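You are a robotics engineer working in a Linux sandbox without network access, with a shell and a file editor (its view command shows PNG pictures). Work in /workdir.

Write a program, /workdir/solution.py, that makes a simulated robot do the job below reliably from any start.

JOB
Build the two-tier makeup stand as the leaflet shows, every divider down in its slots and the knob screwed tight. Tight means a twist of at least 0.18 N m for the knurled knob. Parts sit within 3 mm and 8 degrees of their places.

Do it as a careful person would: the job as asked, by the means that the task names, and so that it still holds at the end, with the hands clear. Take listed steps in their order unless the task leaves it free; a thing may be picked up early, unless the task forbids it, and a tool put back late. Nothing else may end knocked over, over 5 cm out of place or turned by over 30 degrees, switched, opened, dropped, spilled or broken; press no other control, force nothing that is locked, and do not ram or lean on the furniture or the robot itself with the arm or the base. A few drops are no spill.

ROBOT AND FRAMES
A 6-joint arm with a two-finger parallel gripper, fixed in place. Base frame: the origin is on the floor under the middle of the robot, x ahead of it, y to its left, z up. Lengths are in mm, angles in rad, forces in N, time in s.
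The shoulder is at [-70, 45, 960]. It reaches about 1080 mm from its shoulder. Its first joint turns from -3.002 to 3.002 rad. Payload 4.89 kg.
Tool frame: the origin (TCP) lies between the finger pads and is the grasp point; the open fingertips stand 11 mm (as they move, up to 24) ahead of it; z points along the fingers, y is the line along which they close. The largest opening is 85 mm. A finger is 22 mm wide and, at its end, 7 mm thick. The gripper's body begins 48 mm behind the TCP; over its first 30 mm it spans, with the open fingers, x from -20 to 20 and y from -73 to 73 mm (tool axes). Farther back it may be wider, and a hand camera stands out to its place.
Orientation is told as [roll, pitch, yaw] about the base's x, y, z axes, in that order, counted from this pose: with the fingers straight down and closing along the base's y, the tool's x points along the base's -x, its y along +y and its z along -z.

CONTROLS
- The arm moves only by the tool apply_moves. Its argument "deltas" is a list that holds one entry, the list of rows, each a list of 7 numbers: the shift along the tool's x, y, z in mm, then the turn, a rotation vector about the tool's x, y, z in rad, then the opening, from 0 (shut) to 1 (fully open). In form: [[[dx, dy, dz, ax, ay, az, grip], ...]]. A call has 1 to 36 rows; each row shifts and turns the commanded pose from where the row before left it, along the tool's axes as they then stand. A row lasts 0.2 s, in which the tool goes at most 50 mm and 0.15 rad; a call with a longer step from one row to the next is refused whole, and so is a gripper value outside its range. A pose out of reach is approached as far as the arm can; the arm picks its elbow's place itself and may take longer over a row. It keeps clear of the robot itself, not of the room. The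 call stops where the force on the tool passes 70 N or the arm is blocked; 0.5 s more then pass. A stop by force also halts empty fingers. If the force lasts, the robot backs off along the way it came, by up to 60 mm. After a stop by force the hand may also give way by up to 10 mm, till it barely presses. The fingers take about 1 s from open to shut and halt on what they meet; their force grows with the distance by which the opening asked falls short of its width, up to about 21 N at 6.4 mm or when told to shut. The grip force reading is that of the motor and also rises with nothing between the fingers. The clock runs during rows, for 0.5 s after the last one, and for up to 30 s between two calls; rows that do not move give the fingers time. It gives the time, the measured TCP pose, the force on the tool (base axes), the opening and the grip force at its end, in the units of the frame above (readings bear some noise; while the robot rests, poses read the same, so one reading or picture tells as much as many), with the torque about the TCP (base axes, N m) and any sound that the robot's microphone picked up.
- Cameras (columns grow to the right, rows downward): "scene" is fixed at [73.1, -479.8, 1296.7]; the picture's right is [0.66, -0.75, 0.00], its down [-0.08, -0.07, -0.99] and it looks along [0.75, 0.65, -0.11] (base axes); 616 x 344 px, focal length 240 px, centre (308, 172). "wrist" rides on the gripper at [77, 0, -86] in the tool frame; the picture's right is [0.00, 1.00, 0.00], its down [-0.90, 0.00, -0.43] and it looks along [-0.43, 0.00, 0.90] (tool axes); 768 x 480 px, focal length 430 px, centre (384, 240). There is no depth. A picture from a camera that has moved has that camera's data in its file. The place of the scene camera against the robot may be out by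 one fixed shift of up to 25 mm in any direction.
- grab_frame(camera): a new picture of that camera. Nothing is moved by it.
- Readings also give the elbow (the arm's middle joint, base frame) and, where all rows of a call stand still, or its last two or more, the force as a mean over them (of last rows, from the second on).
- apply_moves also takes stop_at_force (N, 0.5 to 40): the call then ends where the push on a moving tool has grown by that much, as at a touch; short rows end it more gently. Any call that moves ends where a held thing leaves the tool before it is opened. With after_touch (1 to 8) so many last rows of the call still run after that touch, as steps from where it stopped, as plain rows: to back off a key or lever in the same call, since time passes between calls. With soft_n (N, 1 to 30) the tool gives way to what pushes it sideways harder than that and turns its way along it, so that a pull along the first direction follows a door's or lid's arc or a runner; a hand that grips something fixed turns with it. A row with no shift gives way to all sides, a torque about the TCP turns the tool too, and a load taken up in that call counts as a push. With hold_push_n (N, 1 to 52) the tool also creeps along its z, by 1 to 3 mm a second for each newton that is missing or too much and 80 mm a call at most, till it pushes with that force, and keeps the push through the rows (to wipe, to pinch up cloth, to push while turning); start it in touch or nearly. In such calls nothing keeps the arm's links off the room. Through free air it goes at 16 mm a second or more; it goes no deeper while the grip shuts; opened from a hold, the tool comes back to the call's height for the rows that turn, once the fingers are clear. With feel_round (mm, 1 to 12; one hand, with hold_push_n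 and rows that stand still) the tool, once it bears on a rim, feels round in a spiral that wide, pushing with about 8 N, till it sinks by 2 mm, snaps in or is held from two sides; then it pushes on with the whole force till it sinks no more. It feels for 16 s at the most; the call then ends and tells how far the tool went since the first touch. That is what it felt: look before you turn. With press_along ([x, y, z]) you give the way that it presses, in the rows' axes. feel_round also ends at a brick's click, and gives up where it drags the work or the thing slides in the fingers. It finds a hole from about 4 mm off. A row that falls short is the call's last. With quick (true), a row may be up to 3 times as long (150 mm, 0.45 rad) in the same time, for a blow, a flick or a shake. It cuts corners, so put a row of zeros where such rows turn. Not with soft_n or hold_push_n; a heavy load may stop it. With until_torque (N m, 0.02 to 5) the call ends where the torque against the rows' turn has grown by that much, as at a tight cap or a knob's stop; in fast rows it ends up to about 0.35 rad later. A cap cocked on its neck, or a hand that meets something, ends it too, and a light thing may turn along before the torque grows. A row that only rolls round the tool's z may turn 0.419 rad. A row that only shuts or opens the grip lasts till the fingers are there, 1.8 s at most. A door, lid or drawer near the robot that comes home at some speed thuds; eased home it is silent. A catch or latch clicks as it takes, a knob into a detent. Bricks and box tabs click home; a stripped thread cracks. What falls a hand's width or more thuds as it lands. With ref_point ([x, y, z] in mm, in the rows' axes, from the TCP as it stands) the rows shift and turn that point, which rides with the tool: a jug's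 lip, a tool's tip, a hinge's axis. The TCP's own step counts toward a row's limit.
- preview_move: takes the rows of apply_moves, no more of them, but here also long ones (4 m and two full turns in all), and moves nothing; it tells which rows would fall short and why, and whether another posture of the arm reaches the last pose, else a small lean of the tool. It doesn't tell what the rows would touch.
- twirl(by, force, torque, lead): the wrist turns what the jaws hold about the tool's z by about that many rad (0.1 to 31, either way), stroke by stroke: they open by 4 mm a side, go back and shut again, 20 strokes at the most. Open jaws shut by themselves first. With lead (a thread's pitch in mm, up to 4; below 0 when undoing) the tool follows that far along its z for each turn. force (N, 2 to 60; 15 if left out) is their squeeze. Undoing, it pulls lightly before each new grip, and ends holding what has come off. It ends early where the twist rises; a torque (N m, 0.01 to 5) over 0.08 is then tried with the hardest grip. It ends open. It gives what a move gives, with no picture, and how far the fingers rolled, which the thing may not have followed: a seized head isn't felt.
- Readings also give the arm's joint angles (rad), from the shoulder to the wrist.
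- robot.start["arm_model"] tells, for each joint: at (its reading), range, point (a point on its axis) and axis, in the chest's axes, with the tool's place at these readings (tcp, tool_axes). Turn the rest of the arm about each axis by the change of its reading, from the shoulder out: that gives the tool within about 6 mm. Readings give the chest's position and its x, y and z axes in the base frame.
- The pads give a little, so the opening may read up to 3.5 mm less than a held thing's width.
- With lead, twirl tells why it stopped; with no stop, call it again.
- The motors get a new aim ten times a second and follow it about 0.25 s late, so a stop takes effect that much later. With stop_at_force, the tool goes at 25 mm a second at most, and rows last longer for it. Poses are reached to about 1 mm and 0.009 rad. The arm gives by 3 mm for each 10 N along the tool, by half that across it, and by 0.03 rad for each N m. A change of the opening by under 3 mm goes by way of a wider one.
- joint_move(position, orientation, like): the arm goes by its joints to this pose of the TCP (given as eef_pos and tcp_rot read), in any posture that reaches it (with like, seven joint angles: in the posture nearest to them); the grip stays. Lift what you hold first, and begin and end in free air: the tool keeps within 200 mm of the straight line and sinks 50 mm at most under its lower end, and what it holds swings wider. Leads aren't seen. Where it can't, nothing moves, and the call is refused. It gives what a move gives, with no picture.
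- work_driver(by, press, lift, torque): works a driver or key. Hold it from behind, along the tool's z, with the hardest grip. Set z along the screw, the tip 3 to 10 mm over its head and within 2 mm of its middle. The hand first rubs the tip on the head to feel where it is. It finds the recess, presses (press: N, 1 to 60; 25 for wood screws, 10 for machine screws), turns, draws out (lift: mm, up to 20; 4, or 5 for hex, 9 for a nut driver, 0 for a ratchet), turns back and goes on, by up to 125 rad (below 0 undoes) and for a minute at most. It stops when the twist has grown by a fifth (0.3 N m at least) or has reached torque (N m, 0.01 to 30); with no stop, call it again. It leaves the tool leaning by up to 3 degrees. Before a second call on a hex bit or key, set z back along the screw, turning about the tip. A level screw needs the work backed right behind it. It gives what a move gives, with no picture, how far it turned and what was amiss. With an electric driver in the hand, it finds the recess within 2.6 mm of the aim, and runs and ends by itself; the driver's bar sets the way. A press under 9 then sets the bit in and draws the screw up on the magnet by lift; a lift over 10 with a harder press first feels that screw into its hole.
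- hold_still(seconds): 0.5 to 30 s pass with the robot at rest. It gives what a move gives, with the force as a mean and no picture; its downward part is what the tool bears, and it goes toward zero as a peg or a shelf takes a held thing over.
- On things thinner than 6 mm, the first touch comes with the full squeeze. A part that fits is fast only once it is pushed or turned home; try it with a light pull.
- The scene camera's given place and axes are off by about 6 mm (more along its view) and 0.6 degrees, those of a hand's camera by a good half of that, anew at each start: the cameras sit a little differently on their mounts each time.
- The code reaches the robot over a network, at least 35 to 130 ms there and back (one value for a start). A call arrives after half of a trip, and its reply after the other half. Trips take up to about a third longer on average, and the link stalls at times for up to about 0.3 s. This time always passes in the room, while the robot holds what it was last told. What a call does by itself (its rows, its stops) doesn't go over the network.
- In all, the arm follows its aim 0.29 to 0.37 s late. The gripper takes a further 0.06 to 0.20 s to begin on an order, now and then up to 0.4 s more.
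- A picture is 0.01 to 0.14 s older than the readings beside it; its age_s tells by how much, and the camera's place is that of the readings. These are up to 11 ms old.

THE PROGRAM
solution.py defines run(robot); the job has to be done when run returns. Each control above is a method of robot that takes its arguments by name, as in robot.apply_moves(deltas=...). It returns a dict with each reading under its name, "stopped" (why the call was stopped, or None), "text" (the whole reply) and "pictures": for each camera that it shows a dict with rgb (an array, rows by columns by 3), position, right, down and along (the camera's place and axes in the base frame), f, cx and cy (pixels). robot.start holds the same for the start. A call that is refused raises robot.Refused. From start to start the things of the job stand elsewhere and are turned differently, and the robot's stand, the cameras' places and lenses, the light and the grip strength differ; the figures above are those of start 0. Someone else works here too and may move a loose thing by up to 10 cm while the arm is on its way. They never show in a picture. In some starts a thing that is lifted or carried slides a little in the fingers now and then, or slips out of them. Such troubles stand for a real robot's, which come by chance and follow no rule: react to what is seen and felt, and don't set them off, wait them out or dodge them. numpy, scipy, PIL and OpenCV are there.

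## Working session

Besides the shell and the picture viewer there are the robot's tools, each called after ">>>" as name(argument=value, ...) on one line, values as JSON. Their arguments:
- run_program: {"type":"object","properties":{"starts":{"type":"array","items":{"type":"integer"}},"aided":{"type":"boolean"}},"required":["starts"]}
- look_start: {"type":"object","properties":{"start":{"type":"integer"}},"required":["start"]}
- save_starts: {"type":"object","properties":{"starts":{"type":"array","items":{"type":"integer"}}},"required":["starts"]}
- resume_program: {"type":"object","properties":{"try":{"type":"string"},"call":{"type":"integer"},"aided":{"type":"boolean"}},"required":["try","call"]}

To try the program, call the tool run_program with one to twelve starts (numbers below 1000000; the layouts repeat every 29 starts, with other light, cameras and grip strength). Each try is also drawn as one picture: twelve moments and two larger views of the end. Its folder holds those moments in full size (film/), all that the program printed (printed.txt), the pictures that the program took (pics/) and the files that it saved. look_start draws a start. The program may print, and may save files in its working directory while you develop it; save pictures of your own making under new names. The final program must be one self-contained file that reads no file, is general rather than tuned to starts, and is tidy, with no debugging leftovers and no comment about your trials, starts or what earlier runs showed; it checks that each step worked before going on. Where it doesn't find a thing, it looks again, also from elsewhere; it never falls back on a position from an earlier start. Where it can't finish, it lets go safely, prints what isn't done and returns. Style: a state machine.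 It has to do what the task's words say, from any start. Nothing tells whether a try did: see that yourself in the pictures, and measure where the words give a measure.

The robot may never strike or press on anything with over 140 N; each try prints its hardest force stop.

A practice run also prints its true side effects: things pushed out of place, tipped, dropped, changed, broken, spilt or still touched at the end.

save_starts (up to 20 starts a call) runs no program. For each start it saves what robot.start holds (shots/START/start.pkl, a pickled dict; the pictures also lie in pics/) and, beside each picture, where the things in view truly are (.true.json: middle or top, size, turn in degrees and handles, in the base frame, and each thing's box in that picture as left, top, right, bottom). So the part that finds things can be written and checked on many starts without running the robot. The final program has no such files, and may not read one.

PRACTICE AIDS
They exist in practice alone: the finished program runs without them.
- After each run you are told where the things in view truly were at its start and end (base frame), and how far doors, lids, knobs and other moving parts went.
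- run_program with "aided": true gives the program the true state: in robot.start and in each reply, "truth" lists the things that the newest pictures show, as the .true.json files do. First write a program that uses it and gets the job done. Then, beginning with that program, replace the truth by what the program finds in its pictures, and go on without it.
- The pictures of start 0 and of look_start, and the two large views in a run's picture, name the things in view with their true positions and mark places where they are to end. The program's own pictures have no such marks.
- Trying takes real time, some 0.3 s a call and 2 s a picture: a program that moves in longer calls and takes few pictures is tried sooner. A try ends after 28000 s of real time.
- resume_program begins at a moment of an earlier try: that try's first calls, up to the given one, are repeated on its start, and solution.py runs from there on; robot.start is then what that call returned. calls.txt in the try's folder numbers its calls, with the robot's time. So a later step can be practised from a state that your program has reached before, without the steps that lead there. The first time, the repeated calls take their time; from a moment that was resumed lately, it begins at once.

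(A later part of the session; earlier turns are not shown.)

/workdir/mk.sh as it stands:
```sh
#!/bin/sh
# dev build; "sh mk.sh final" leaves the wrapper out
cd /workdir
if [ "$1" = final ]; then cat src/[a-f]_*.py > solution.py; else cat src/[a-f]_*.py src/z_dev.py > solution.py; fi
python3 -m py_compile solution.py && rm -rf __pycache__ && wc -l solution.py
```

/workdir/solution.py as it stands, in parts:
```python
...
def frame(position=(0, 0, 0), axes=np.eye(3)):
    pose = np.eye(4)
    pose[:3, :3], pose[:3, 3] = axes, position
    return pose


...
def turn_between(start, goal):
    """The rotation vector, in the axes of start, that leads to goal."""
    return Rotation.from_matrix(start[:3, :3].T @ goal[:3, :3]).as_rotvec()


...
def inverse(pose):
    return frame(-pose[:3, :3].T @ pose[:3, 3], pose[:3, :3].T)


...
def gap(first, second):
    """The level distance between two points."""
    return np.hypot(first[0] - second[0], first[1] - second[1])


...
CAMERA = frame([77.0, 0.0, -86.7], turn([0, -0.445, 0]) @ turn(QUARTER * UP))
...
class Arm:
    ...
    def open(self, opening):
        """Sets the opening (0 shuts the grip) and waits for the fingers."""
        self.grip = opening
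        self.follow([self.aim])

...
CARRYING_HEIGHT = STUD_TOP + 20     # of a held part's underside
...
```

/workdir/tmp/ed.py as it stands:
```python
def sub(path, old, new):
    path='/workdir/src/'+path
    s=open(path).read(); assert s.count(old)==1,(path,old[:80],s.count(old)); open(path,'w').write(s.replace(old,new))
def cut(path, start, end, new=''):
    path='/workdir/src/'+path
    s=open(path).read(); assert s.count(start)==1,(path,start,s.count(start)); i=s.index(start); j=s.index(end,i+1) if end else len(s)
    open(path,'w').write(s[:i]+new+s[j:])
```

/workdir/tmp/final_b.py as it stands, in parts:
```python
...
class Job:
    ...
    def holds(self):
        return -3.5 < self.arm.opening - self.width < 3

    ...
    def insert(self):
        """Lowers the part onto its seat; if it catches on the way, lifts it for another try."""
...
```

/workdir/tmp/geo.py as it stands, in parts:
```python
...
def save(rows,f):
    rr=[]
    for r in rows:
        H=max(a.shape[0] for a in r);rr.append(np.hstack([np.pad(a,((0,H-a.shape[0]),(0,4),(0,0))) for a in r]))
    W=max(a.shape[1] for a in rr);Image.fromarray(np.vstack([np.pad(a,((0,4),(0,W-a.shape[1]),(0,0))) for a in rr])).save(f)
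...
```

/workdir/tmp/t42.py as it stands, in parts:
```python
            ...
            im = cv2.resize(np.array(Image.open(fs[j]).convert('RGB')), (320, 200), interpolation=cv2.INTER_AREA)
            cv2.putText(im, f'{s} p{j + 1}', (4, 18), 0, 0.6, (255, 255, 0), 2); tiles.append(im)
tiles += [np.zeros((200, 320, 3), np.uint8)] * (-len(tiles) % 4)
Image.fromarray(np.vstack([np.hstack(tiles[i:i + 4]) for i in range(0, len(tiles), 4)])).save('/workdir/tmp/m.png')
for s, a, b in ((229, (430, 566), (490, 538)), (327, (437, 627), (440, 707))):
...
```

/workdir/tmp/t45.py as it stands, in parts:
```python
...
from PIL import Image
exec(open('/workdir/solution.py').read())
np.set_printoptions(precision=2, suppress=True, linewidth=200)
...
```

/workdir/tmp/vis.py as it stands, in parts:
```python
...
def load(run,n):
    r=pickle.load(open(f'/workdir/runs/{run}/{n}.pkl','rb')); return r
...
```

```bash
cd /workdir; cat src/f_job.py
```

```text
# ----------------------------------------------------------------------- job

# The camera's distance from the shoulder, its height, and by how much of a step its bearings are offset.
SURVEY_RINGS = ((540, 1210, 0.0), (700, 1160, 0.5), (440, 1160, 0.5), (740, 1130, 0.0))
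SURVEY_STEP = 0.35
CALIBRATION_VIEWS = ((1.6, 460, 190), (1.7, 235, 0), (0, 460, -190), (-1.6, 460, 190), (-1.7, 235, 0), (0, 235, 0))
NUDGES = (0.0, 0.0, 0.6, -0.6, 1.2, -1.2, 0.0, 1.8, -1.8)   # sideways, from try to try with one grip
LEAD_IN = 1.5           # a divider enters the hub's slot this far out from its place
PITCH = 1.25            # of the knob's thread
TIGHT = 0.28            # N m
MOST_VISITS = 18        # to one state for one part


class Stuck(Exception):
    """The job can't go on; the text says why."""


class Job:
    """The state machine: each state is a method that gives the next state."""

    def __init__(self, robot):
        self.robot = robot
        self.arm = Arm(robot)
        self.scene = Scene()
        self.planner = Planner(self.arm, self.scene)
        self.mount = np.eye(4)      # how the camera sits, against where it is said to be
        self.visits = Counter()
        self.bearings = []          # in which to look for the table at first
        self.pose = None            # where the next part stands
        self.astray = False         # whether it has left its first place
        self.width = 0.0            # across which it is held
        self.grip = None            # the tool's pose in its frame, as planned
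        self.held = None            # its pose in the tool's frame, while it is held
        self.rest = None            # the tool's pose for setting it down on the table
        self.slot = 0               # which of the four slots a divider goes into
        self.angle = 0.0            # the part's turn on its seat
        self.drop = 0.0             # how far over its seat it is let go
        self.misses = 0             # how often it has failed to go in

    def run(self):
        state = self.survey
        try:
            while state:
                self.visits[state] += 1
                if self.visits[state] > MOST_VISITS:
                    raise Stuck(f'the step "{state.__name__}" keeps failing')
                state = state()
        except (Stuck, self.robot.Refused) as reason:
            self.give_up(reason)

    @property
    def kind(self):
        return LEAFLET[len(self.scene.fitted)]

    # Looking.

    def look(self):
        """Takes a picture, which also tells exactly where the tool is."""
        view = View(self.robot.grab_frame(camera='wrist')['pictures']['wrist'], self.mount, self.arm.opening)
        self.arm.correct(view.tool)
        return view

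    def look_from(self, pose):
        self.arm.grip = FULL_OPENING
        self.arm.travel(pose, FREE_HEIGHT)
        view = self.look()
        self.scene.note_table(view)
        return view

    def look_at_stand(self, heading=0.0, distance=235.0):
        top = self.scene.tray().seat + 45
        return self.look_from(self.arm.viewpoint(self.scene.base[:3, 3] * [1, 1, 0] + top * UP, distance, heading))

    def sweep(self, rings):
        """Yields views of the whole table, ring by ring round the robot."""
        arm = self.arm

        def over_table(stops):
            cells = CELLS[largest_patch(self.scene.table)].T
            bearings = np.r_[self.bearings, arm.bearing(cells)[np.abs(gap(cells, arm.shoulder) - 750) < 250]]
            return [stop for stop in stops if bearings.min() + 0.1 < stop < bearings.max() - 0.1]

        for radius, z, offset in rings:
            left = list(SURVEY_STEP * (np.arange(-7, 8) + offset))
            while stops := over_table(left):
                stop = min(stops, key=lambda stop: abs(stop - arm.bearing(arm.aim[:3, 3])))
                left.remove(stop)
                yield self.look_from(arm.viewpoint(arm.around(stop, radius, z), 0, lean=-0.18))

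    # States: finding things.

    def survey(self):
        """Looks over the table for the base and all parts."""
        scene = self.scene
        scene.seen.pop(BASE, None)
        self.bearings += [self.arm.bearing(self.arm.aim[:3, 3]) + side for side in (-0.5, 0.5)]
        for ring in SURVEY_RINGS:
            for view in self.sweep([ring]):
                scene.note(view, [BASE] + scene.loose(), view.fingers)
            if len(scene.seen) > len(scene.loose()):
                break
        if BASE not in scene.seen:
            raise Stuck('the base is nowhere to be seen')
        return self.calibrate_camera

    def calibrate_camera(self):
        """Measures the camera's mount, and the base, from views all round the base."""
        place = self.scene.seen[BASE][1][0][:3, 3]
        views, bases = [], []
        change = self.visits[self.calibrate_camera] // 3 % 3    # to other views, if these keep failing
        for heading, distance, aside in np.add(CALIBRATION_VIEWS, change * np.array([-0.3, 25, 0])):
            view = self.look_from(self.arm.viewpoint(place + 40 * UP, distance, heading, aside=aside))
            found = self.scene.sightings(view, BASE, view.fingers)
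            if not found:
                return self.survey
            self.scene.seen[BASE] = max(found, key=first)
            rough = self.scene.seen[BASE][1][0]
            views.append(view)
            bases.append(view.fit(BASE, rough, (8, 8, 8, 0.02, 0.02, 0), view.fingers, (12, 6, 3), marks=False)[0])
            if gap(rough[:3, 3], place) > 25:
                return self.calibrate_camera
            place = rough[:3, 3]
        mount, base, rim_share = calibrate(views, bases)
        base, share = view.measure(BASE, base, view.fingers)
        if min(rim_share, share) < 0.7:
            return self.calibrate_camera
        self.mount, self.scene.base = mount, base
        return self.locate

    def locate(self):
        """Finds the next part: where it was last seen, else anywhere on the table."""
        if self.astray or self.visits[self.locate] > 4:
            return self.search
        if self.kind in self.scene.seen and self.look_closely():
            return self.choose_grip
        for view in self.sweep(SURVEY_RINGS):
            self.scene.note(view, self.scene.loose(), view.fingers)
            if self.kind in self.scene.seen and self.look_closely():
                return self.choose_grip
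        return self.search

    def look_closely(self):
        """Measures the next part from near by, following it if it has been moved; tells whether it is there."""
        kind, scene, arm = self.kind, self.scene, self.arm
        poses = scene.seen.pop(kind)[1]
        for heading, distance in ((0, 280), (0, 280), (1.5, 330), (-1.5, 330)):
            middle = np.mean([pose[:3, 3] for pose in poses], 0)
            if kind in DIVIDERS:
                heading += wrap(yaw_of(poses[0]) + QUARTER / 2 - arm.bearing(middle), QUARTER)
            view = self.look_from(arm.viewpoint(middle + kind.height / 2 * UP, distance, heading))
            scene.note(view, scene.loose(), view.fingers)
            if kind not in scene.seen:
                continue
            score, poses = scene.seen.pop(kind)
            fits = [view.measure(kind, pose, view.fingers | scene.stand_cover(view)) for pose in poses]
            stayed = gap(np.mean([pose[:3, 3] for pose in poses], 0), middle) < 30
            if stayed and min(share for _, share in fits) > 0.4:
                poses = [pose for pose, _ in fits]
                scene.seen[kind] = score, min(poses, poses[::-1], key=lambda row: gap(row[0][:3, 3], arm.shoulder))
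                return True
        return False

    def search(self):
        """Finds a part that is astray, however it lies: first where it was last, then anywhere on the table."""
        kind, scene, arm = self.kind, self.scene, self.arm
        self.astray = True
        scene.take(kind)
        last = np.r_[(scene.base if self.pose is None else self.pose)[:2, 3], TABLE]
        nearby = (self.look_from(arm.viewpoint(last, 400, heading)) for heading in (0, 1.6, -1.6))
        tried = []
        for view in itertools.chain(nearby, self.sweep(SURVEY_RINGS)):
            scene.track(view, view.fingers)
            for place in sorted(scene.stray_places(view, kind), key=lambda place: gap(place, last)):
                if len(tried) < MOST_VISITS and all(gap(place, other) > 40 for other in tried):
                    tried.append(place)
                    views = [self.look_from(arm.viewpoint(place + 20 * UP, 270, heading, 0.1))
                             for heading in (-1.9, 0, 1.9)]
                    pose = scene.measure_stray(views, kind, place)
                    if pose is not None:
                        return self.found(pose, views[1])
        raise Stuck(f'no {kind.name} is to be seen')

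    def found(self, pose, view):
        """Records a stray part's pose, and gives the state that takes it."""
        kind, scene = self.kind, self.scene
        in_rack = kind in DIVIDERS and pose[2, 3] > RACK_FLOOR - 1.5 and abs(pose[2, 0]) < 0.03
        standing = pose[2, 2] > (0.985 if in_rack else 0.9999) and pose[2, 3] < RACK_FLOOR + 1
        self.pose = view.measure(kind, pose, view.fingers)[0] if standing and kind.period == QUARTER else pose
        scene.seen[kind] = 1.0, [self.pose] + scene.seen.get(kind, (0.0, []))[1]
        return self.choose_grip if standing else self.retrieve

    # States: taking a part.

    def choose_grip(self):
        """Plans a grip by which the part can be fitted."""
        self.pose, self.grip, self.slot = self.planner.choose(self.kind)
        self.width = self.kind.grip.width
        return self.retrieve if self.grip is None else self.grasp

    def grasp(self):
        """Goes down round the part, shuts the fingers, and measures how it sits in them."""
        kind, arm = self.kind, self.arm
        hover = kind.height - kind.grip.low + 15
        arm.grip = kind.grip.opening
        arm.travel(shifted(self.pose @ self.grip, hover * UP), FREE_HEIGHT)
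        if self.centre(hover) and arm.sink(hover - 3) and self.centre(0):
            arm.open(0)
            if self.holds():
                self.measure_hold()
                return self.lift
            arm.open(kind.grip.opening)
        arm.rise(hover, step=8.0)
        return self.locate

    def centre(self, height):
        """Measures the part and moves to a height over the grip on it; tells whether it is still there."""
        kind, view = self.kind, self.look()
        doubt = 0.5 if kind in DIVIDERS else 2, 2, 0, 0, 0, 0.03 * bool(kind.period)
        pose, share = view.fit(kind, self.pose, doubt, view.fingers, (10, 4, 2))
        if share > 0.35:
            self.pose = pose
            self.arm.line(shifted(pose @ self.grip, height * UP), step=2.0)
        return share > 0.35

    def holds(self):
        return -3.5 < self.arm.opening - self.width < 3

    def measure_hold(self):
        """Measures the part in the shut fingers, which have drawn it to their middle."""
        kind, view = self.kind, self.look()
        across = view.tool[:3, 1] * [1, 1, kind in DIVIDERS]    # a divider lies flat on the pads, however they lean
        pose = shifted(self.pose, across * (across @ (view.tool - self.pose)[:3, 3]))
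        if kind in DIVIDERS:
            pose = turned(pose, np.cross(pose[:3, 1], across) * np.sign(pose[:3, 1] @ across), pose[:3, 3])
        else:
            fitted, share = view.fit(kind, pose, (1, 1, 0, 0, 0, 0.02 * bool(kind.period)), view.fingers)
            pose = fitted if share > 0.35 else pose
        self.pose, self.held = pose, inverse(view.tool) @ pose

    def lift(self):
        """Lifts the part clear of its neighbours."""
        self.arm.rise(lift_off(self.kind), step=8.0)
        self.scene.take(self.kind)
        self.misses = 0
        return self.carry if self.holds() else self.dropped

    def carry(self):
        """Brings the part over its seat."""
        kind, arm = self.kind, self.arm
        obstacles = self.scene.obstacles()
        placing = self.planner.placing(kind, self.held, self.slot, obstacles)
        if placing is None:
            self.rest = self.planner.resting_place(kind, self.held, self.width, np.eye(3), obstacles)
            return self.set_down
        self.angle, self.drop = placing
        goal = self.over_seat(CARRYING_HEIGHT)
        if kind is TIER:
            return self.find_stand
        arm.travel(goal, goal[2, 3])
        return self.align

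    def retrieve(self):
        """Takes up a part that has fallen over, or can't be fitted from where it stands, to set it down better."""
        kind, arm = self.kind, self.arm
        plan = self.planner.retrieval(kind, self.pose)
        if plan is None:
            raise Stuck(f'the hand can\'t get at the {kind.name}')
        self.width, self.grip, self.rest = plan
        tool, hover = self.pose @ self.grip, np.ptp(kind.heights(self.pose)) + 12
        arm.grip = spread(self.width, PINCH_MARGIN)
        arm.travel(shifted(tool, hover * UP), FREE_HEIGHT)
        view = self.look()
        if view.fit(kind, self.pose, (1, 1, 1, 0, 0, 0), view.fingers, (3, 2), marks=False)[1] < 0.25:
            return self.search
        arm.line(shifted(tool, hover * UP), step=2.0)
        arm.sink(hover - 7, step=2.0)
        self.steer(shifted(tool, 7 * UP), np.zeros(3), tool[:3, :2], (1.0, 0.5))
        if not arm.sink(7, step=1.0):
            arm.ease()
        arm.open(0)
        if not self.holds():
            arm.open(spread(self.width, PINCH_MARGIN))
            arm.rise(hover, step=6.0)
            return self.search
        self.held = inverse(self.look().tool) @ self.pose
        self.scene.take(kind)
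        if not self.comes_free(hover):
            self.let_go()
            raise Stuck(f'the {kind.name} is stuck')
        return self.set_down

    def set_down(self):
        """Sets the held part down on the table."""
        kind, arm = self.kind, self.arm
        if self.rest is None:
            raise Stuck(f'there is no place to set the {kind.name} down')
        above = shifted(self.rest, 60 * UP)
        if self.holds():
            arm.travel(above, CARRYING_HEIGHT + kind.radius + 40)
        if not self.holds():
            return self.dropped
        self.look()
        arm.line(above, step=2.0)
        self.lay_down(60)
        return self.search

    def put_back(self):
        """Sets the held part down where it was taken from."""
        if not self.holds():
            return self.dropped
        above = shifted(self.pose @ inverse(self.held), lift_off(self.kind) * UP)
        self.arm.travel(above, CARRYING_HEIGHT + self.kind.radius + 40)
        self.lay_down(lift_off(self.kind))
        return self.search

    def lay_down(self, depth):
        """Lowers the held part onto what is about this far under it, and lets go."""
        if self.arm.sink(depth - 12):
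            self.arm.sink(20, step=1.5)
        self.pose = self.arm.aim @ self.held
        self.let_go()

    def let_go(self):
        self.arm.ease()
        self.arm.open(spread(self.width))
        self.arm.rise(30, step=6.0)
        self.held = None

    def dropped(self):
        """Starts anew on a part that has left the fingers. Over the stand, it may have fallen into place."""
        self.pose, self.held = self.arm.aim @ self.held, None
        seat = self.scene.base @ self.scene.seat(self.kind, self.slot)
        return self.inspect if gap(self.pose[:3, 3], seat[:3, 3]) < 10 else self.search

    # States: fitting a part.

    def over_seat(self, height):
        """The tool's pose that puts the held part over its seat, with its underside at this height."""
        seat = self.scene.base @ self.scene.seat(self.kind, self.slot)
        nudge = NUDGES[self.misses]
        if self.kind in DIVIDERS:
            seat = seat @ frame((LEAD_IN, nudge, 0))
        else:
            seat = seat @ upright(nudge * direction(self.misses), 0.03 * nudge)
        return shifted(spun(seat, self.angle), (height - self.kind.seat) * UP) @ inverse(self.held)

    def hidden_by_hand(self, view):
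        """The pixels that the fingers and the held part cover, even if it has slid down."""
        body = apply(view.tool @ self.held, self.kind.body)
        return view.fingers | view.cover([np.r_[body, body - 8 * UP]], 4)

    def find_stand(self):
        """Measures the stand from beside it, where the held part doesn't hide it."""
        arm, scene = self.arm, self.scene
        goal = self.over_seat(CARRYING_HEIGHT)
        inward = goal[:3, 1] * np.sign(goal[:3, 1] @ (arm.shoulder - goal[:3, 3]))
        for aside, up in ((200, 50), (-200, 120), (0, 120), (280, 170), (-280, 170)):
            arm.travel(arm.within_reach(shifted(goal, aside * inward + up * UP)), goal[2, 3])
            if not self.holds():
                return self.dropped
            last, view = scene.base, self.look()
            if scene.track(view, self.hidden_by_hand(view)):
                if gap(last[:3, 3], scene.base[:3, 3]) > 3:
                    return self.carry
                goal = self.over_seat(CARRYING_HEIGHT)
                arm.travel(goal, goal[2, 3])
                return self.align
        raise Stuck('the stand is no longer to be seen')

    def align(self):
        """Steers the part to just over the post or the hub's slot."""
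        kind, arm, scene = self.kind, self.arm, self.scene
        if not self.holds():
            return self.dropped
        last, view = scene.base, self.look()
        if kind is not TIER and not scene.track(view, self.hidden_by_hand(view)):
            return self.find_stand
        if gap(last[:3, 3], scene.base[:3, 3]) > 3:
            return self.carry
        arm.line(self.over_seat(CARRYING_HEIGHT), step=4.0)
        arm.sink(CARRYING_HEIGHT - entry(kind) - 10, step=5.0)
        goal, seat = self.over_seat(entry(kind) + 10), scene.base @ scene.seat(kind, self.slot)
        thin = kind in DIVIDERS
        entering = (goal @ self.held)[:3, 3] - thin * kind.radius * seat[:3, 0]
        self.steer(goal, apply(inverse(goal), entering), seat[:3, :2], (0.9, 0.35) if thin else 0.6)
        return self.insert

    def steer(self, goal, point, axes, tolerance):
        """Shifts the tool level till a point of its frame is where it would be at the goal, along two axes."""
        for _ in range(3):
            error = (apply(goal, point) - apply(self.look().tool, point)) * [1, 1, 0]
            if np.all(np.abs(error @ axes) < tolerance):
                break
            self.arm.line(shifted(self.arm.aim, error))

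    def underside(self):
        return (self.arm.aim @ self.held)[2, 3]

    def sink_to(self, height, step=4.0):
        return self.arm.sink(self.underside() - height, step)

    def insert(self):
        """Lowers the part onto its seat; if it catches on the way, lifts it for another try."""
        kind, arm = self.kind, self.arm
        if kind in DIVIDERS:
            outward = (self.scene.base @ self.scene.seat(kind, self.slot))[:3, 0]
            if self.sink_to(entry(kind) + 3, 1.0) and arm.feel(7.5):
                arm.line(shifted(arm.aim, -LEAD_IN * outward))
                if self.sink_to(kind.seat + 22):
                    self.sink_to(kind.seat + (self.drop or -5), 1.5)
        elif self.sink_to(max(POST_TOP - 10, kind.seat + 3), 1.5) and self.sink_to(kind.seat + self.drop + 12):
            self.sink_to(kind.seat + (self.drop or -5), 1.5)
        if not self.holds():
            return self.dropped
        slide = kind.grip.high - kind.grip.low + 2      # the part may have slid down this far in the fingers
        if kind in DIVIDERS:
            slide = min(slide, 7 + 4 * self.misses)     # but it may also stand on the tray's ribs
        if self.underside() < (STUD_TOP - 1 if kind is KNOB else kind.seat + self.drop) + slide:
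            return self.start_thread if kind is KNOB else self.release
        return self.withdraw

    def withdraw(self):
        """Lifts the part for another try, unless it has become fast on the stand."""
        self.misses += 1
        if self.comes_free(CARRYING_HEIGHT - self.underside()):
            return self.carry if self.misses < len(NUDGES) else self.put_back
        return self.tighten if self.kind is KNOB else self.release

    def comes_free(self, height):
        """Lifts the held part without pulling hard; tells whether it isn't fast."""
        arm, goal = self.arm, shifted(self.arm.aim, height * UP)
        if not arm.line(goal, step=4.0, guard=TOUCH) and self.holds():
            if arm.tug():
                return False
            arm.line(goal, step=4.0)
        return True

    def release(self):
        self.let_go()
        return self.inspect

    def start_thread(self):
        """Turns the knob without letting go, and tries with a light pull whether its thread has taken."""
        arm = self.arm
        start, axis = arm.aim, (arm.aim @ self.held)[:3, 3]
        angles = np.arange(0.1, WRIST_RANGE - 0.5 - arm.posture(start)[1], 0.12)
        arm.follow([shifted(turned(start, -angle * UP, axis), -angle * PITCH / 2 / np.pi * UP) for angle in angles],
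                   rest=3)
        arm.ease()
        return self.tighten if arm.tug() else self.withdraw

    def tighten(self):
        """Screws the knob down, until it has twice in a row resisted with the full torque."""
        arm, stops = self.arm, 0
        self.held = None
        for _ in range(8):
            reason = arm.twirl(by=15, force=15, torque=TIGHT, lead=PITCH)
            stops = stops + 1 if 'torque asked for' in reason else 0
            if stops == 2 or 'nothing' in reason:
                break
        arm.open(KNOB.grip.opening)
        arm.rise(40, step=6.0)
        if stops < 2:
            raise Stuck('the knob doesn\'t get tight')
        return self.inspect

    def inspect(self):
        """Checks in a picture that the part is on its seat, and goes on to the next."""
        kind, scene = self.kind, self.scene
        self.pose, views = scene.base @ scene.seat(kind, self.slot), []
        for heading, distance in ((0, 235), (1.2, 235), (-1.2, 235), (0, 400), (0, 235)):
            if kind in DIVIDERS:
                heading += wrap(yaw_of(self.pose) + QUARTER - self.arm.bearing(self.pose[:3, 3]), np.pi)
            last, view = scene.base, self.look_at_stand(heading, distance)
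            views.append(view)
            if scene.confirm(views, kind, self.slot):
                self.visits.clear()
                self.astray, self.pose = False, None
                return self.locate if scene.loose() else self.finish
            if gap(last[:3, 3], scene.base[:3, 3]) > 2:
                views = []
        return self.search

    def finish(self):
        print('The stand is built and its knob is tight.')

    def give_up(self, reason):
        """Puts back what is in the hand, and says what isn't done."""
        if self.held is not None:
            self.put_back()
        self.arm.rise(max(FREE_HEIGHT - self.arm.aim[2, 3], 0.0))
        left = ', '.join(f'{self.scene.left(kind)} x {kind.name}' for kind in self.scene.loose())
        print(f'Stopped: {reason}. Not fitted: {left}. The knob is not tight.')


def run(robot):
    Job(robot).run()
```

```bash
cd /workdir; grep -n "def within_reach" -A22 src/*.py; grep -n "def track" -A45 src/*.py; grep -n "def travel" -A45 src/*.py; grep -n "def stand_cover" -A14 src/*.py; cat tmp/t44.py
```

```text
src/b_arm.py:70:    def within_reach(self, pose):
src/b_arm.py-71-        """The pose, drawn toward the robot as far as it has to be."""
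src/b_arm.py-72-        for _ in range(100):
src/b_arm.py-73-            if self.posture(pose)[0] > 4:
src/b_arm.py-74-                break
src/b_arm.py-75-            pose = shifted(pose, -5 * direction(self.bearing(pose[:3, 3])))
src/b_arm.py-76-        return pose
src/b_arm.py-77-
src/b_arm.py-78-    def viewpoint(self, target, distance, heading=0.0, lean=0.0, aside=0.0):
src/b_arm.py-79-        """A pose within reach for a look at the target. The heading counts from the target's bearing."""
src/b_arm.py-80-        bearing = self.bearing(target)
src/b_arm.py-81-        axes = attitude(bearing + heading, lean)
src/b_arm.py-82-        pose = frame(target + axes @ ([0, aside, 0] - apply(CAMERA, distance * UP)), axes)
src/b_arm.py-83-        for _ in range(12):
src/b_arm.py-84-            if self.posture(pose)[0] > 10:
src/b_arm.py-85-                break
src/b_arm.py-86-            pose = turned(pose, -0.05 * direction(bearing + QUARTER), target)
src/b_arm.py-87-        return self.within_reach(pose)
src/b_arm.py-88-
src/b_arm.py-89-    def correct(self, pose):
src/b_arm.py-90-        """Draws the aim toward a measured pose. The arm moves in small steps, so a small difference counts in part."""
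src/b_arm.py-91-        shift, rotation = (pose - self.aim)[:3, 3], turn_between(self.aim, pose)
src/b_arm.py-92-        if np.linalg.norm(shift) < 2 and np.linalg.norm(rotation) < 0.015:
src/e_scene.py:131:    def track(self, view, hidden):
src/e_scene.py-132-        """Measures the stand anew, also if it has been moved; tells whether the view shows it."""
src/e_scene.py-133-        tray, last = self.tray(), self.base
src/e_scene.py-134-        place = self.place_of(tray)
src/e_scene.py-135-        top = place[2, 3] + tray.height + 1
src/e_scene.py-136-
src/e_scene.py-137-        def refit(base):
src/e_scene.py-138-            self.base = base
src/e_scene.py-139-            pose, share = view.fit(tray, base @ place, (1.5, 1.5, 0, 0, 0, 0.01), hidden | self.stand_cover(view, top))
src/e_scene.py-140-            self.base = pose @ inverse(place) if share > 0.65 else last
src/e_scene.py-141-            return share > 0.65
src/e_scene.py-142-
src/e_scene.py-143-        def rough(sighting):
src/e_scene.py-144-            return view.measure(tray, spun(sighting, yaw_of(last)) @ place, hidden)[0] @ inverse(place)
src/e_scene.py-145-
src/e_scene.py-146-        return refit(last) or any(refit(rough(poses[0])) for _, poses in self.sightings(view, BASE, hidden))
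src/e_scene.py-147-
src/e_scene.py-148-    def take(self, kind):
src/e_scene.py-149-        """Forgets where the next part of this kind was."""
src/e_scene.py-150-        score, poses = self.seen.pop(kind, (0.0, []))
src/e_scene.py-151-        if poses and self.left(kind) > 1:
src/e_scene.py-152-            self.seen[kind] = score, poses[1 - self.left(kind):]
src/e_scene.py-153-
src/e_scene.py-154-    def stray_evidence(self, view, kind):
src/e_scene.py-155-        """How much each pixel speaks for showing a part of this kind that is none of the known things."""
src/e_scene.py-156-        things = self.things()
src/e_scene.py-157-        known = view.cover([solid for colour, solid in things if colour == kind.colour], 5)
src/e_scene.py-158-        bare = view.masks['table'] & ~view.cover([solid for _, solid in things])
src/e_scene.py-159-        return np.float32(np.select([known | view.fingers | self.beyond_table(view),
src/e_scene.py-160-                                     closed(view.masks[kind.colour], 7), bare], [0, 1, -1], -0.3))
src/e_scene.py-161-
src/e_scene.py-162-    def stray_places(self, view, kind):
src/e_scene.py-163-        """Where a view shows patches that may be a stray part of this kind."""
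src/e_scene.py-164-        patches = grown(depth_in(self.stray_evidence(view, kind) > 0) > 1.5, 1)
src/e_scene.py-165-        _, _, stats, pixels = cv2.connectedComponentsWithStats(np.uint8(patches))
src/e_scene.py-166-        places = view.on_level(pixels[1:], TABLE + 20)
src/e_scene.py-167-        areas = stats[1:, cv2.CC_STAT_AREA] * (np.linalg.norm(places - view.camera[:3, 3], axis=1) / view.focal) ** 2
src/e_scene.py-168-        return list(places[(areas > 150) & (areas < 40000) & (np.hypot(*places.T[:2]) < 1150)])
src/e_scene.py-169-
src/e_scene.py-170-    def alternatives(self, kind, pose):
src/e_scene.py-171-        """Poses near this one that a part's silhouettes may not tell from it."""
src/e_scene.py-172-        middle = apply(pose, kind.middle)
src/e_scene.py-173-        if kind in DIVIDERS:
src/e_scene.py-174-            slots = [self.racks[kind] @ frame((0, k * RACK_PITCH, 0)) for k in np.arange(-1.5, 2) if kind in self.racks]
src/e_scene.py-175-            return [start for slot in slots if gap(slot[:3, 3], middle) < RACK_PITCH for start in leaning(slot)]
src/e_scene.py-176-        tilts = [(0, 0), (np.pi, 0)] + [(QUARTER, yaw) for yaw in np.arange(0, 6.2, 0.26) if kind is KNOB]
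src/b_arm.py:169:    def travel(self, goal, height):
src/b_arm.py-170-        """Goes round the robot to the goal, with the TCP at least at this height on the way."""
src/b_arm.py-171-        def polar(pose):
src/b_arm.py-172-            position = pose[:3, 3]
src/b_arm.py-173-            heading, lean, roll = heading_lean_roll(pose)
src/b_arm.py-174-            bearing, twist = self.bearing(position), self.posture(pose)[1]
src/b_arm.py-175-            ahead = wrap(heading - bearing + twist) - twist
src/b_arm.py-176-            return np.array([bearing, gap(position, self.shoulder), position[2], ahead, lean, roll])
src/b_arm.py-177-
src/b_arm.py-178-        def placed(bearing, radius, z, ahead, lean, roll):
src/b_arm.py-179-            return self.within_reach(frame(self.around(bearing, radius, z), attitude(bearing + ahead, lean, roll)))
src/b_arm.py-180-
src/b_arm.py-181-        stops = np.array([polar(self.aim)] * 2 + [polar(goal)] * 2)
src/b_arm.py-182-        stops[1:3, 2] = np.maximum(stops[1:3, 2], height)
src/b_arm.py-183-        path = []
src/b_arm.py-184-        for a, b in zip(stops, stops[1:]):
src/b_arm.py-185-            change = np.abs(b - a)
src/b_arm.py-186-            length = np.linalg.norm([change[0] * max(a[1], b[1]), change[1], change[2]])
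src/b_arm.py-187-            angle = np.linalg.norm([b[0] + b[3] - a[0] - a[3], change[4], change[5]])
src/b_arm.py-188-            count = int(np.ceil(max(length / 32, angle / 0.12) - 1e-6))
src/b_arm.py-189-            path += [placed(*(a + (b - a) * (i + 1) / count)) for i in range(count)]
src/b_arm.py-190-            path += path[-1:] * (count > 0)
src/b_arm.py-191-        return self.follow(path or [goal])
src/b_arm.py-192-
src/b_arm.py-193-    def open(self, opening):
src/b_arm.py-194-        """Sets the opening (0 shuts the grip) and waits for the fingers."""
src/b_arm.py-195-        self.grip = opening
src/b_arm.py-196-        self.follow([self.aim])
src/b_arm.py-197-
src/b_arm.py-198-    def twirl(self, **options):
src/b_arm.py-199-        """Turns what is between the fingers stroke by stroke; gives the reason why it stopped."""
src/b_arm.py-200-        self.reading = self.robot.twirl(**options)
src/b_arm.py-201-        self.aim, self.grip = self.pose, self.opening
src/b_arm.py-202-        return self.reading['stopped'] or ''
src/e_scene.py:56:    def stand_cover(self, view, above=-1.0):
src/e_scene.py-57-        return view.cover([apply(self.base, solid) for solid in self.stand(above)], 2)
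src/e_scene.py-58-
src/e_scene.py-59-    def things(self, but=()):
src/e_scene.py-60-        """(colour, convex solid) for all that is known to stand on the table, but for loose parts at these poses."""
src/e_scene.py-61-        colours = ['white', 'white'] + [kind.colour for kind, _ in self.fitted]
src/e_scene.py-62-        things = [(colour, apply(self.base, solid)) for colour, solid in zip(colours, self.stand())]
src/e_scene.py-63-        things += [('brass', apply(pose, RACKS[kind])) for kind, pose in self.racks.items()]
src/e_scene.py-64-        return things + [(kind.colour, apply(pose, kind.body)) for kind, (_, poses) in self.seen.items()
src/e_scene.py-65-                         for pose in poses if kind is not BASE and not any(pose is other for other in but)]
src/e_scene.py-66-
src/e_scene.py-67-    def obstacles(self, but=()):
src/e_scene.py-68-        """Points on the things that the hand has to keep clear of."""
src/e_scene.py-69-        return np.concatenate([columns(solid) for _, solid in self.things(but)])
src/e_scene.py-70-
import sys, glob, json, os, numpy as np, cv2
from PIL import Image
s, a, b = map(int, sys.argv[1:4])
fs = sorted(glob.glob(f'/workdir/runs/0{28 if s < 400 else 30}_start{s}/pics/*_wrist.png'))[1:]
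t = []; C = int(os.environ.get("C", 8)); W = 1536 // C
for n in range(a, b):
    im = cv2.resize(np.array(Image.open(fs[n - 1]).convert('RGB')), (W, W * 5 // 8), interpolation=cv2.INTER_AREA)
    cv2.putText(im, f'p{n}', (4, 14), 0, 0.45, (255, 255, 0), 1); t.append(im)
t += [np.zeros_like(t[0])] * (-len(t) % C)
Image.fromarray(np.vstack([np.hstack(t[i:i + C]) for i in range(0, len(t), C)])).save(sys.argv[4])
```

```bash
cd /workdir; cat > tmp/t48.py <<'EOF'
# searches (three close views with lean 0.1) in a run, from the saved pictures
import sys, glob, json, os, numpy as np, cv2
from PIL import Image
exec(open('/workdir/solution.py').read())
tiles = []
for d in sorted(glob.glob(f'/workdir/runs/{sys.argv[1]}_start*')):
    s = int(d.split('start')[-1])
    fs = sorted(glob.glob(d + '/pics/*_wrist.png'))[1:]
    ps = [json.load(open(f[:-4] + '.json')) for f in fs]
    at = []
    for p in ps:
        c, a = np.array(p['position']), np.array(p['along']); dd = (780 - c[2]) / a[2]; at.append((dd, c + a * dd, a))
    hits = [i for i in range(1, len(ps) - 1) if all(abs(at[j][0] - 270) < 8 and gap(at[j][1], at[i][1]) < 10 for j in (i - 1, i, i + 1))
            and at[i - 1][2] @ at[i + 1][2] < 0.97]
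    print(s, len(fs), 'pics', [(i + 1, os.path.basename(fs[i])[:3], at[i][1][:2].round()) for i in hits], '|', open(d + '/printed.txt').read().strip()[-120:])
    for i in hits:
        for j in (i - 3, i):
            im = cv2.resize(np.array(Image.open(fs[j]).convert('RGB')), (320, 200), interpolation=cv2.INTER_AREA)
            cv2.putText(im, f'{s} p{j + 1}', (4, 18), 0, 0.6, (255, 255, 0), 2); tiles.append(im)
if tiles:
    tiles += [np.zeros((200, 320, 3), np.uint8)] * (-len(tiles) % 4)
    Image.fromarray(np.vstack([np.hstack(tiles[i:i + 4]) for i in range(0, len(tiles), 4)])).save('/workdir/tmp/m.png')
EOF
python3 tmp/t48.py 030; ls runs/030_start418; head -30 runs/030_start418/calls.txt
```

```text
418 150 pics [(125, '520', array([499., 144.])), (133, '548', array([ 615., -296.])), (143, '580', array([ 615., -295.]))] | The stand is built and its knob is tight.
419 112 pics [] | The stand is built and its knob is tight.
420 119 pics [] | The stand is built and its knob is tight.
421 167 pics [(24, '088', array([267., 838.])), (34, '125', array([329., 651.])), (51, '195', array([304., 611.])), (61, '228', array([329., 644.])), (160, '615', array([565., 422.]))] | The stand is built and its knob is tight.
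422 110 pics [] | The stand is built and its knob is tight.
423 61 pics [] | to be seen. Not fitted: 1 x upper tier, 1 x short hub, 4 x short divider, 1 x top disc, 1 x knob. The knob is not tight.
424 120 pics [] | The stand is built and its knob is tight.
425 113 pics [] | The stand is built and its knob is tight.
426 127 pics [] | The stand is built and its knob is tight.
427 125 pics [] | The stand is built and its knob is tight.
434 129 pics [] | The stand is built and its knob is tight.
438 139 pics [(130, '510', array([373., 520.]))] | The stand is built and its knob is tight.
calls.txt
film
film.png
pics
printed.txt
solution.py
1 2.5 s apply_moves
2 2.6 s grab_frame
3 6.4 s apply_moves
4 6.5 s grab_frame
5 10.3 s apply_moves
6 10.5 s grab_frame
7 13.8 s apply_moves
8 13.9 s grab_frame
9 21.6 s apply_moves
10 21.7 s grab_frame
11 26.8 s apply_moves
12 26.9 s grab_frame
13 30.5 s apply_moves
14 30.6 s grab_frame
15 35.3 s apply_moves
16 35.4 s grab_frame
17 40.4 s apply_moves
18 40.5 s grab_frame
19 44.0 s apply_moves
20 44.1 s grab_frame
21 49.1 s apply_moves
22 49.2 s grab_frame
23 53.2 s apply_moves
24 53.3 s grab_frame
25 56.9 s apply_moves
26 57.0 s grab_frame
27 59.2 s apply_moves
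28 61.5 s apply_moves
29 61.6 s grab_frame
30 63.3 s apply_moves
```

View /workdir/tmp/m.png

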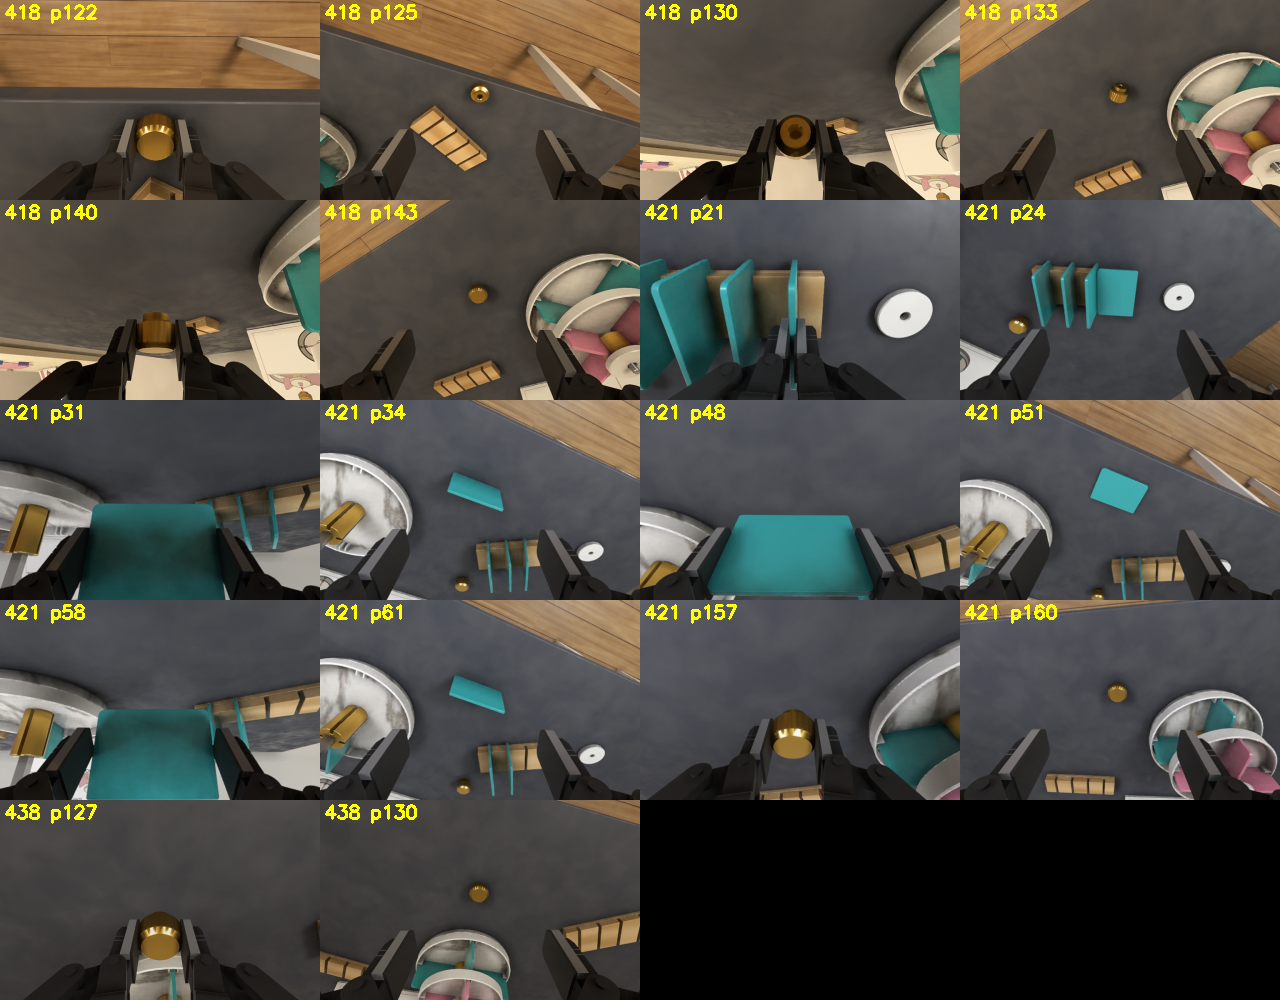

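```bash
cd /workdir; C=8 python3 tmp/t44.py 421 14 70 tmp/m421.png; C=8 python3 tmp/t44.py 418 111 151 tmp/m418.png; C=8 python3 tmp/t44.py 438 116 140 tmp/m438.png; C=8 python3 tmp/t44.py 421 144 168 tmp/m421b.png
```

```text
(no output)
```

```bash
cd /workdir; cat > tmp/t49.py <<'EOF'
# the pictures taken by find_stand while the tier is held: tool height and distance from the shoulder
import sys, glob, json, os, numpy as np
exec(open('/workdir/solution.py').read())
for d in sorted(sum((glob.glob(f'/workdir/runs/{r}_start*') for r in sys.argv[1:]), [])):
    fs = sorted(glob.glob(d + '/pics/*_wrist.json'))[1:]
    T = []
    for f in fs:
        p = json.load(open(f)); cam = frame(p['position'], np.array([p['right'], p['down'], p['along']]).T)
        T.append(cam @ inverse(CAMERA))
    z = np.array([t[2, 3] for t in T])
    out = []
    for i in range(20, len(T) - 3):
        # a side view: 170..300 mm from the place of a later picture with the same attitude
        for j in range(i + 1, min(i + 6, len(T))):
            rel = inverse(T[j]) @ T[i]
            if np.linalg.norm(turn_between(T[i], T[j])) < 0.03 and 100 < abs(rel[1, 3]) < 300 and abs(rel[0, 3]) < 40 and abs(z[j] - CARRYING_HEIGHT - 15) < 25 and z[i] > z[j] + 30:
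                out.append('p%d(y %.0f, up %.0f, r %.0f)' % (i + 1, rel[1, 3], z[i] - z[j], np.hypot(*(T[i][:2, 3] - [-70, 45])))); break
    print(os.path.basename(d), ' '.join(out))
EOF
python3 tmp/t49.py 028 030; grep -n "CARRYING_HEIGHT =" src/*.py
```

```text
028_start201 p57(y 199, up 49, r 734) p58(y -203, up 122, r 826)
028_start215 p79(y -199, up 49, r 744) p80(y 202, up 120, r 935)
028_start229 p63(y -203, up 50, r 792) p64(y 201, up 121, r 757)
028_start243 p52(y -200, up 50, r 767) p53(y 199, up 119, r 741)
028_start257 p60(y -199, up 51, r 860)
028_start271 p53(y 202, up 48, r 631) p54(y -199, up 119, r 793)
028_start285 p54(y 201, up 49, r 771) p55(y -196, up 123, r 862)
028_start299 p64(y 199, up 51, r 801)
028_start313 p57(y -197, up 47, r 861) p58(y 201, up 119, r 808)
028_start327 p55(y -200, up 49, r 716)
028_start341 p57(y 200, up 50, r 766) p58(y -201, up 120, r 879)
028_start355 p56(y -199, up 50, r 780) p57(y 203, up 118, r 764)
030_start418 p59(y -201, up 53, r 745) p60(y 200, up 119, r 936)
030_start419 p53(y -200, up 50, r 764) p54(y 200, up 119, r 817)
030_start420 p62(y -201, up 47, r 810)
030_start421 p93(y -197, up 47, r 838) p94(y 200, up 124, r 860)
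030_start422 p53(y -199, up 49, r 763) p54(y 201, up 119, r 888)
030_start423 
030_start424 p56(y -197, up 51, r 732) p57(y 200, up 116, r 684)
030_start425 p56(y -201, up 49, r 780) p57(y 188, up 119, r 869)
030_start426 p68(y 196, up 48, r 917) p69(y -190, up 140, r 940)
030_start427 p58(y -201, up 51, r 901) p59(y 198, up 118, r 868) p64(y -200, up 49, r 898) p65(y 200, up 119, r 870)
030_start434 p59(y 204, up 50, r 764) p60(y -202, up 121, r 836)
030_start438 p63(y -195, up 48, r 848) p64(y 201, up 119, r 863)
src/e_scene.py:235:CARRYING_HEIGHT = STUD_TOP + 20     # of a held part's underside
```

View /workdir/tmp/m421.png

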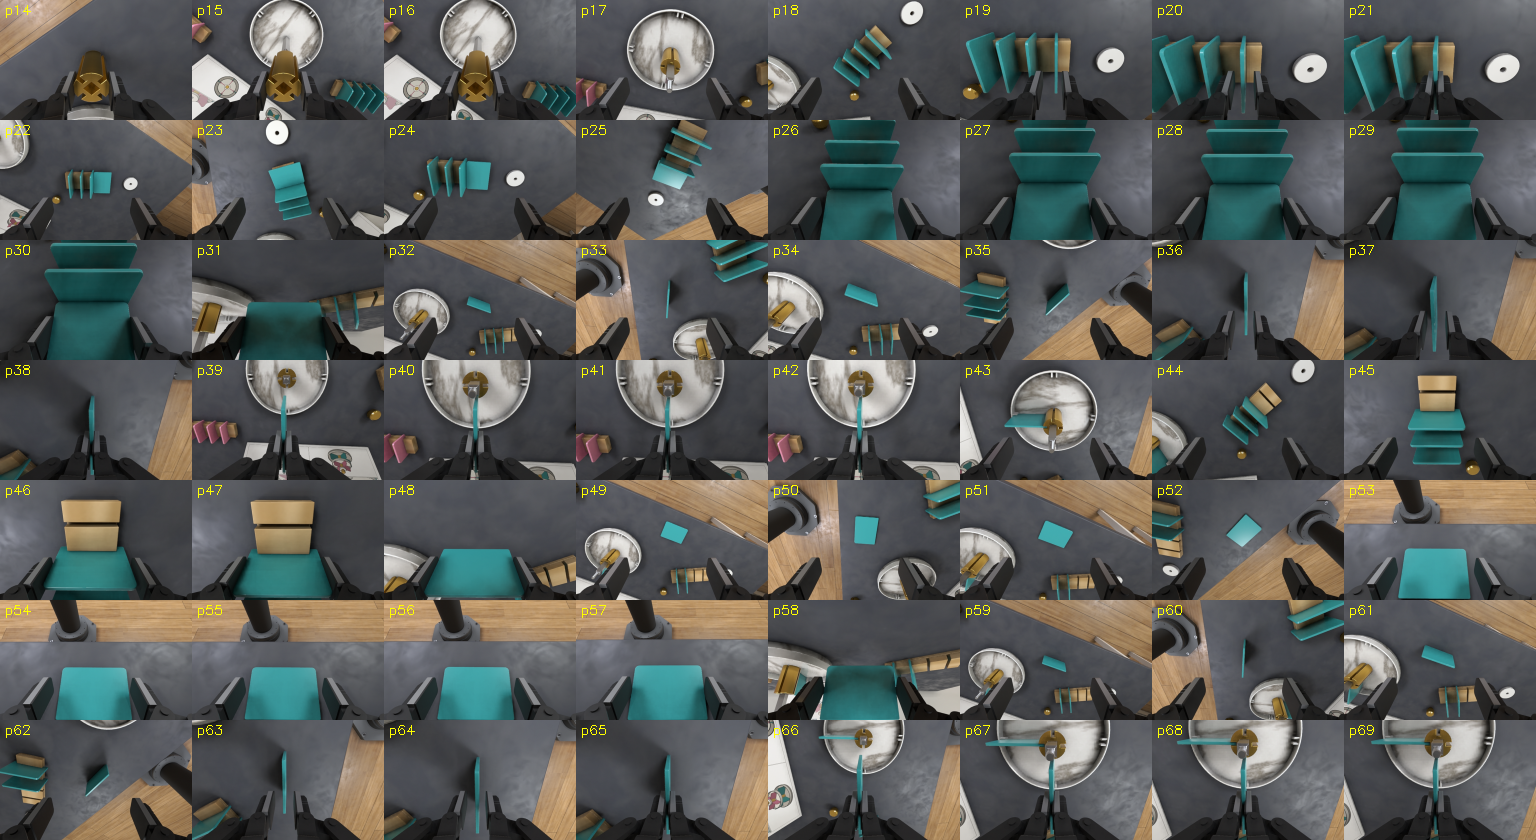

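```bash
cd /workdir; cat > tmp/e50.py <<'EOF'
import sys; sys.path.insert(0, '/workdir/tmp')
from ed import sub
sub('f_job.py', """        for aside, up in ((200, 50), (-200, 120), (0, 120), (280, 170), (-280, 170)):
""", """        for aside, up in SIDE_VIEWS:
""")
sub('f_job.py', """NUDGES = (0.0,""", """# How far toward the robot and how far up the hand goes from over the seat, to look past the part that it holds.
SIDE_VIEWS = ((200, 120), (-200, 120), (240, 190), (-240, 190), (0, 190), (160, 150), (270, 260))
NUDGES = (0.0,""")
EOF
python3 tmp/e50.py; sh mk.sh final; diff solution.py tmp/final_b.py; python3 -m pyflakes solution.py 2>&1 | head; python3 -c "import ast;ast.parse(open('/workdir/solution.py').read())"; cp solution.py tmp/final_c.py
```

```text
1733 solution.py
1241,1242d1240
< # How far toward the robot and how far up the hand goes from over the seat, to look past the part that it holds.
< SIDE_VIEWS = ((200, 120), (-200, 120), (240, 190), (-240, 190), (0, 190), (160, 150), (270, 260))
1593c1591
<         for aside, up in SIDE_VIEWS:
---
>         for aside, up in ((200, 50), (-200, 120), (0, 120), (280, 170), (-280, 170)):
python3.13: No module named pyflakes
```

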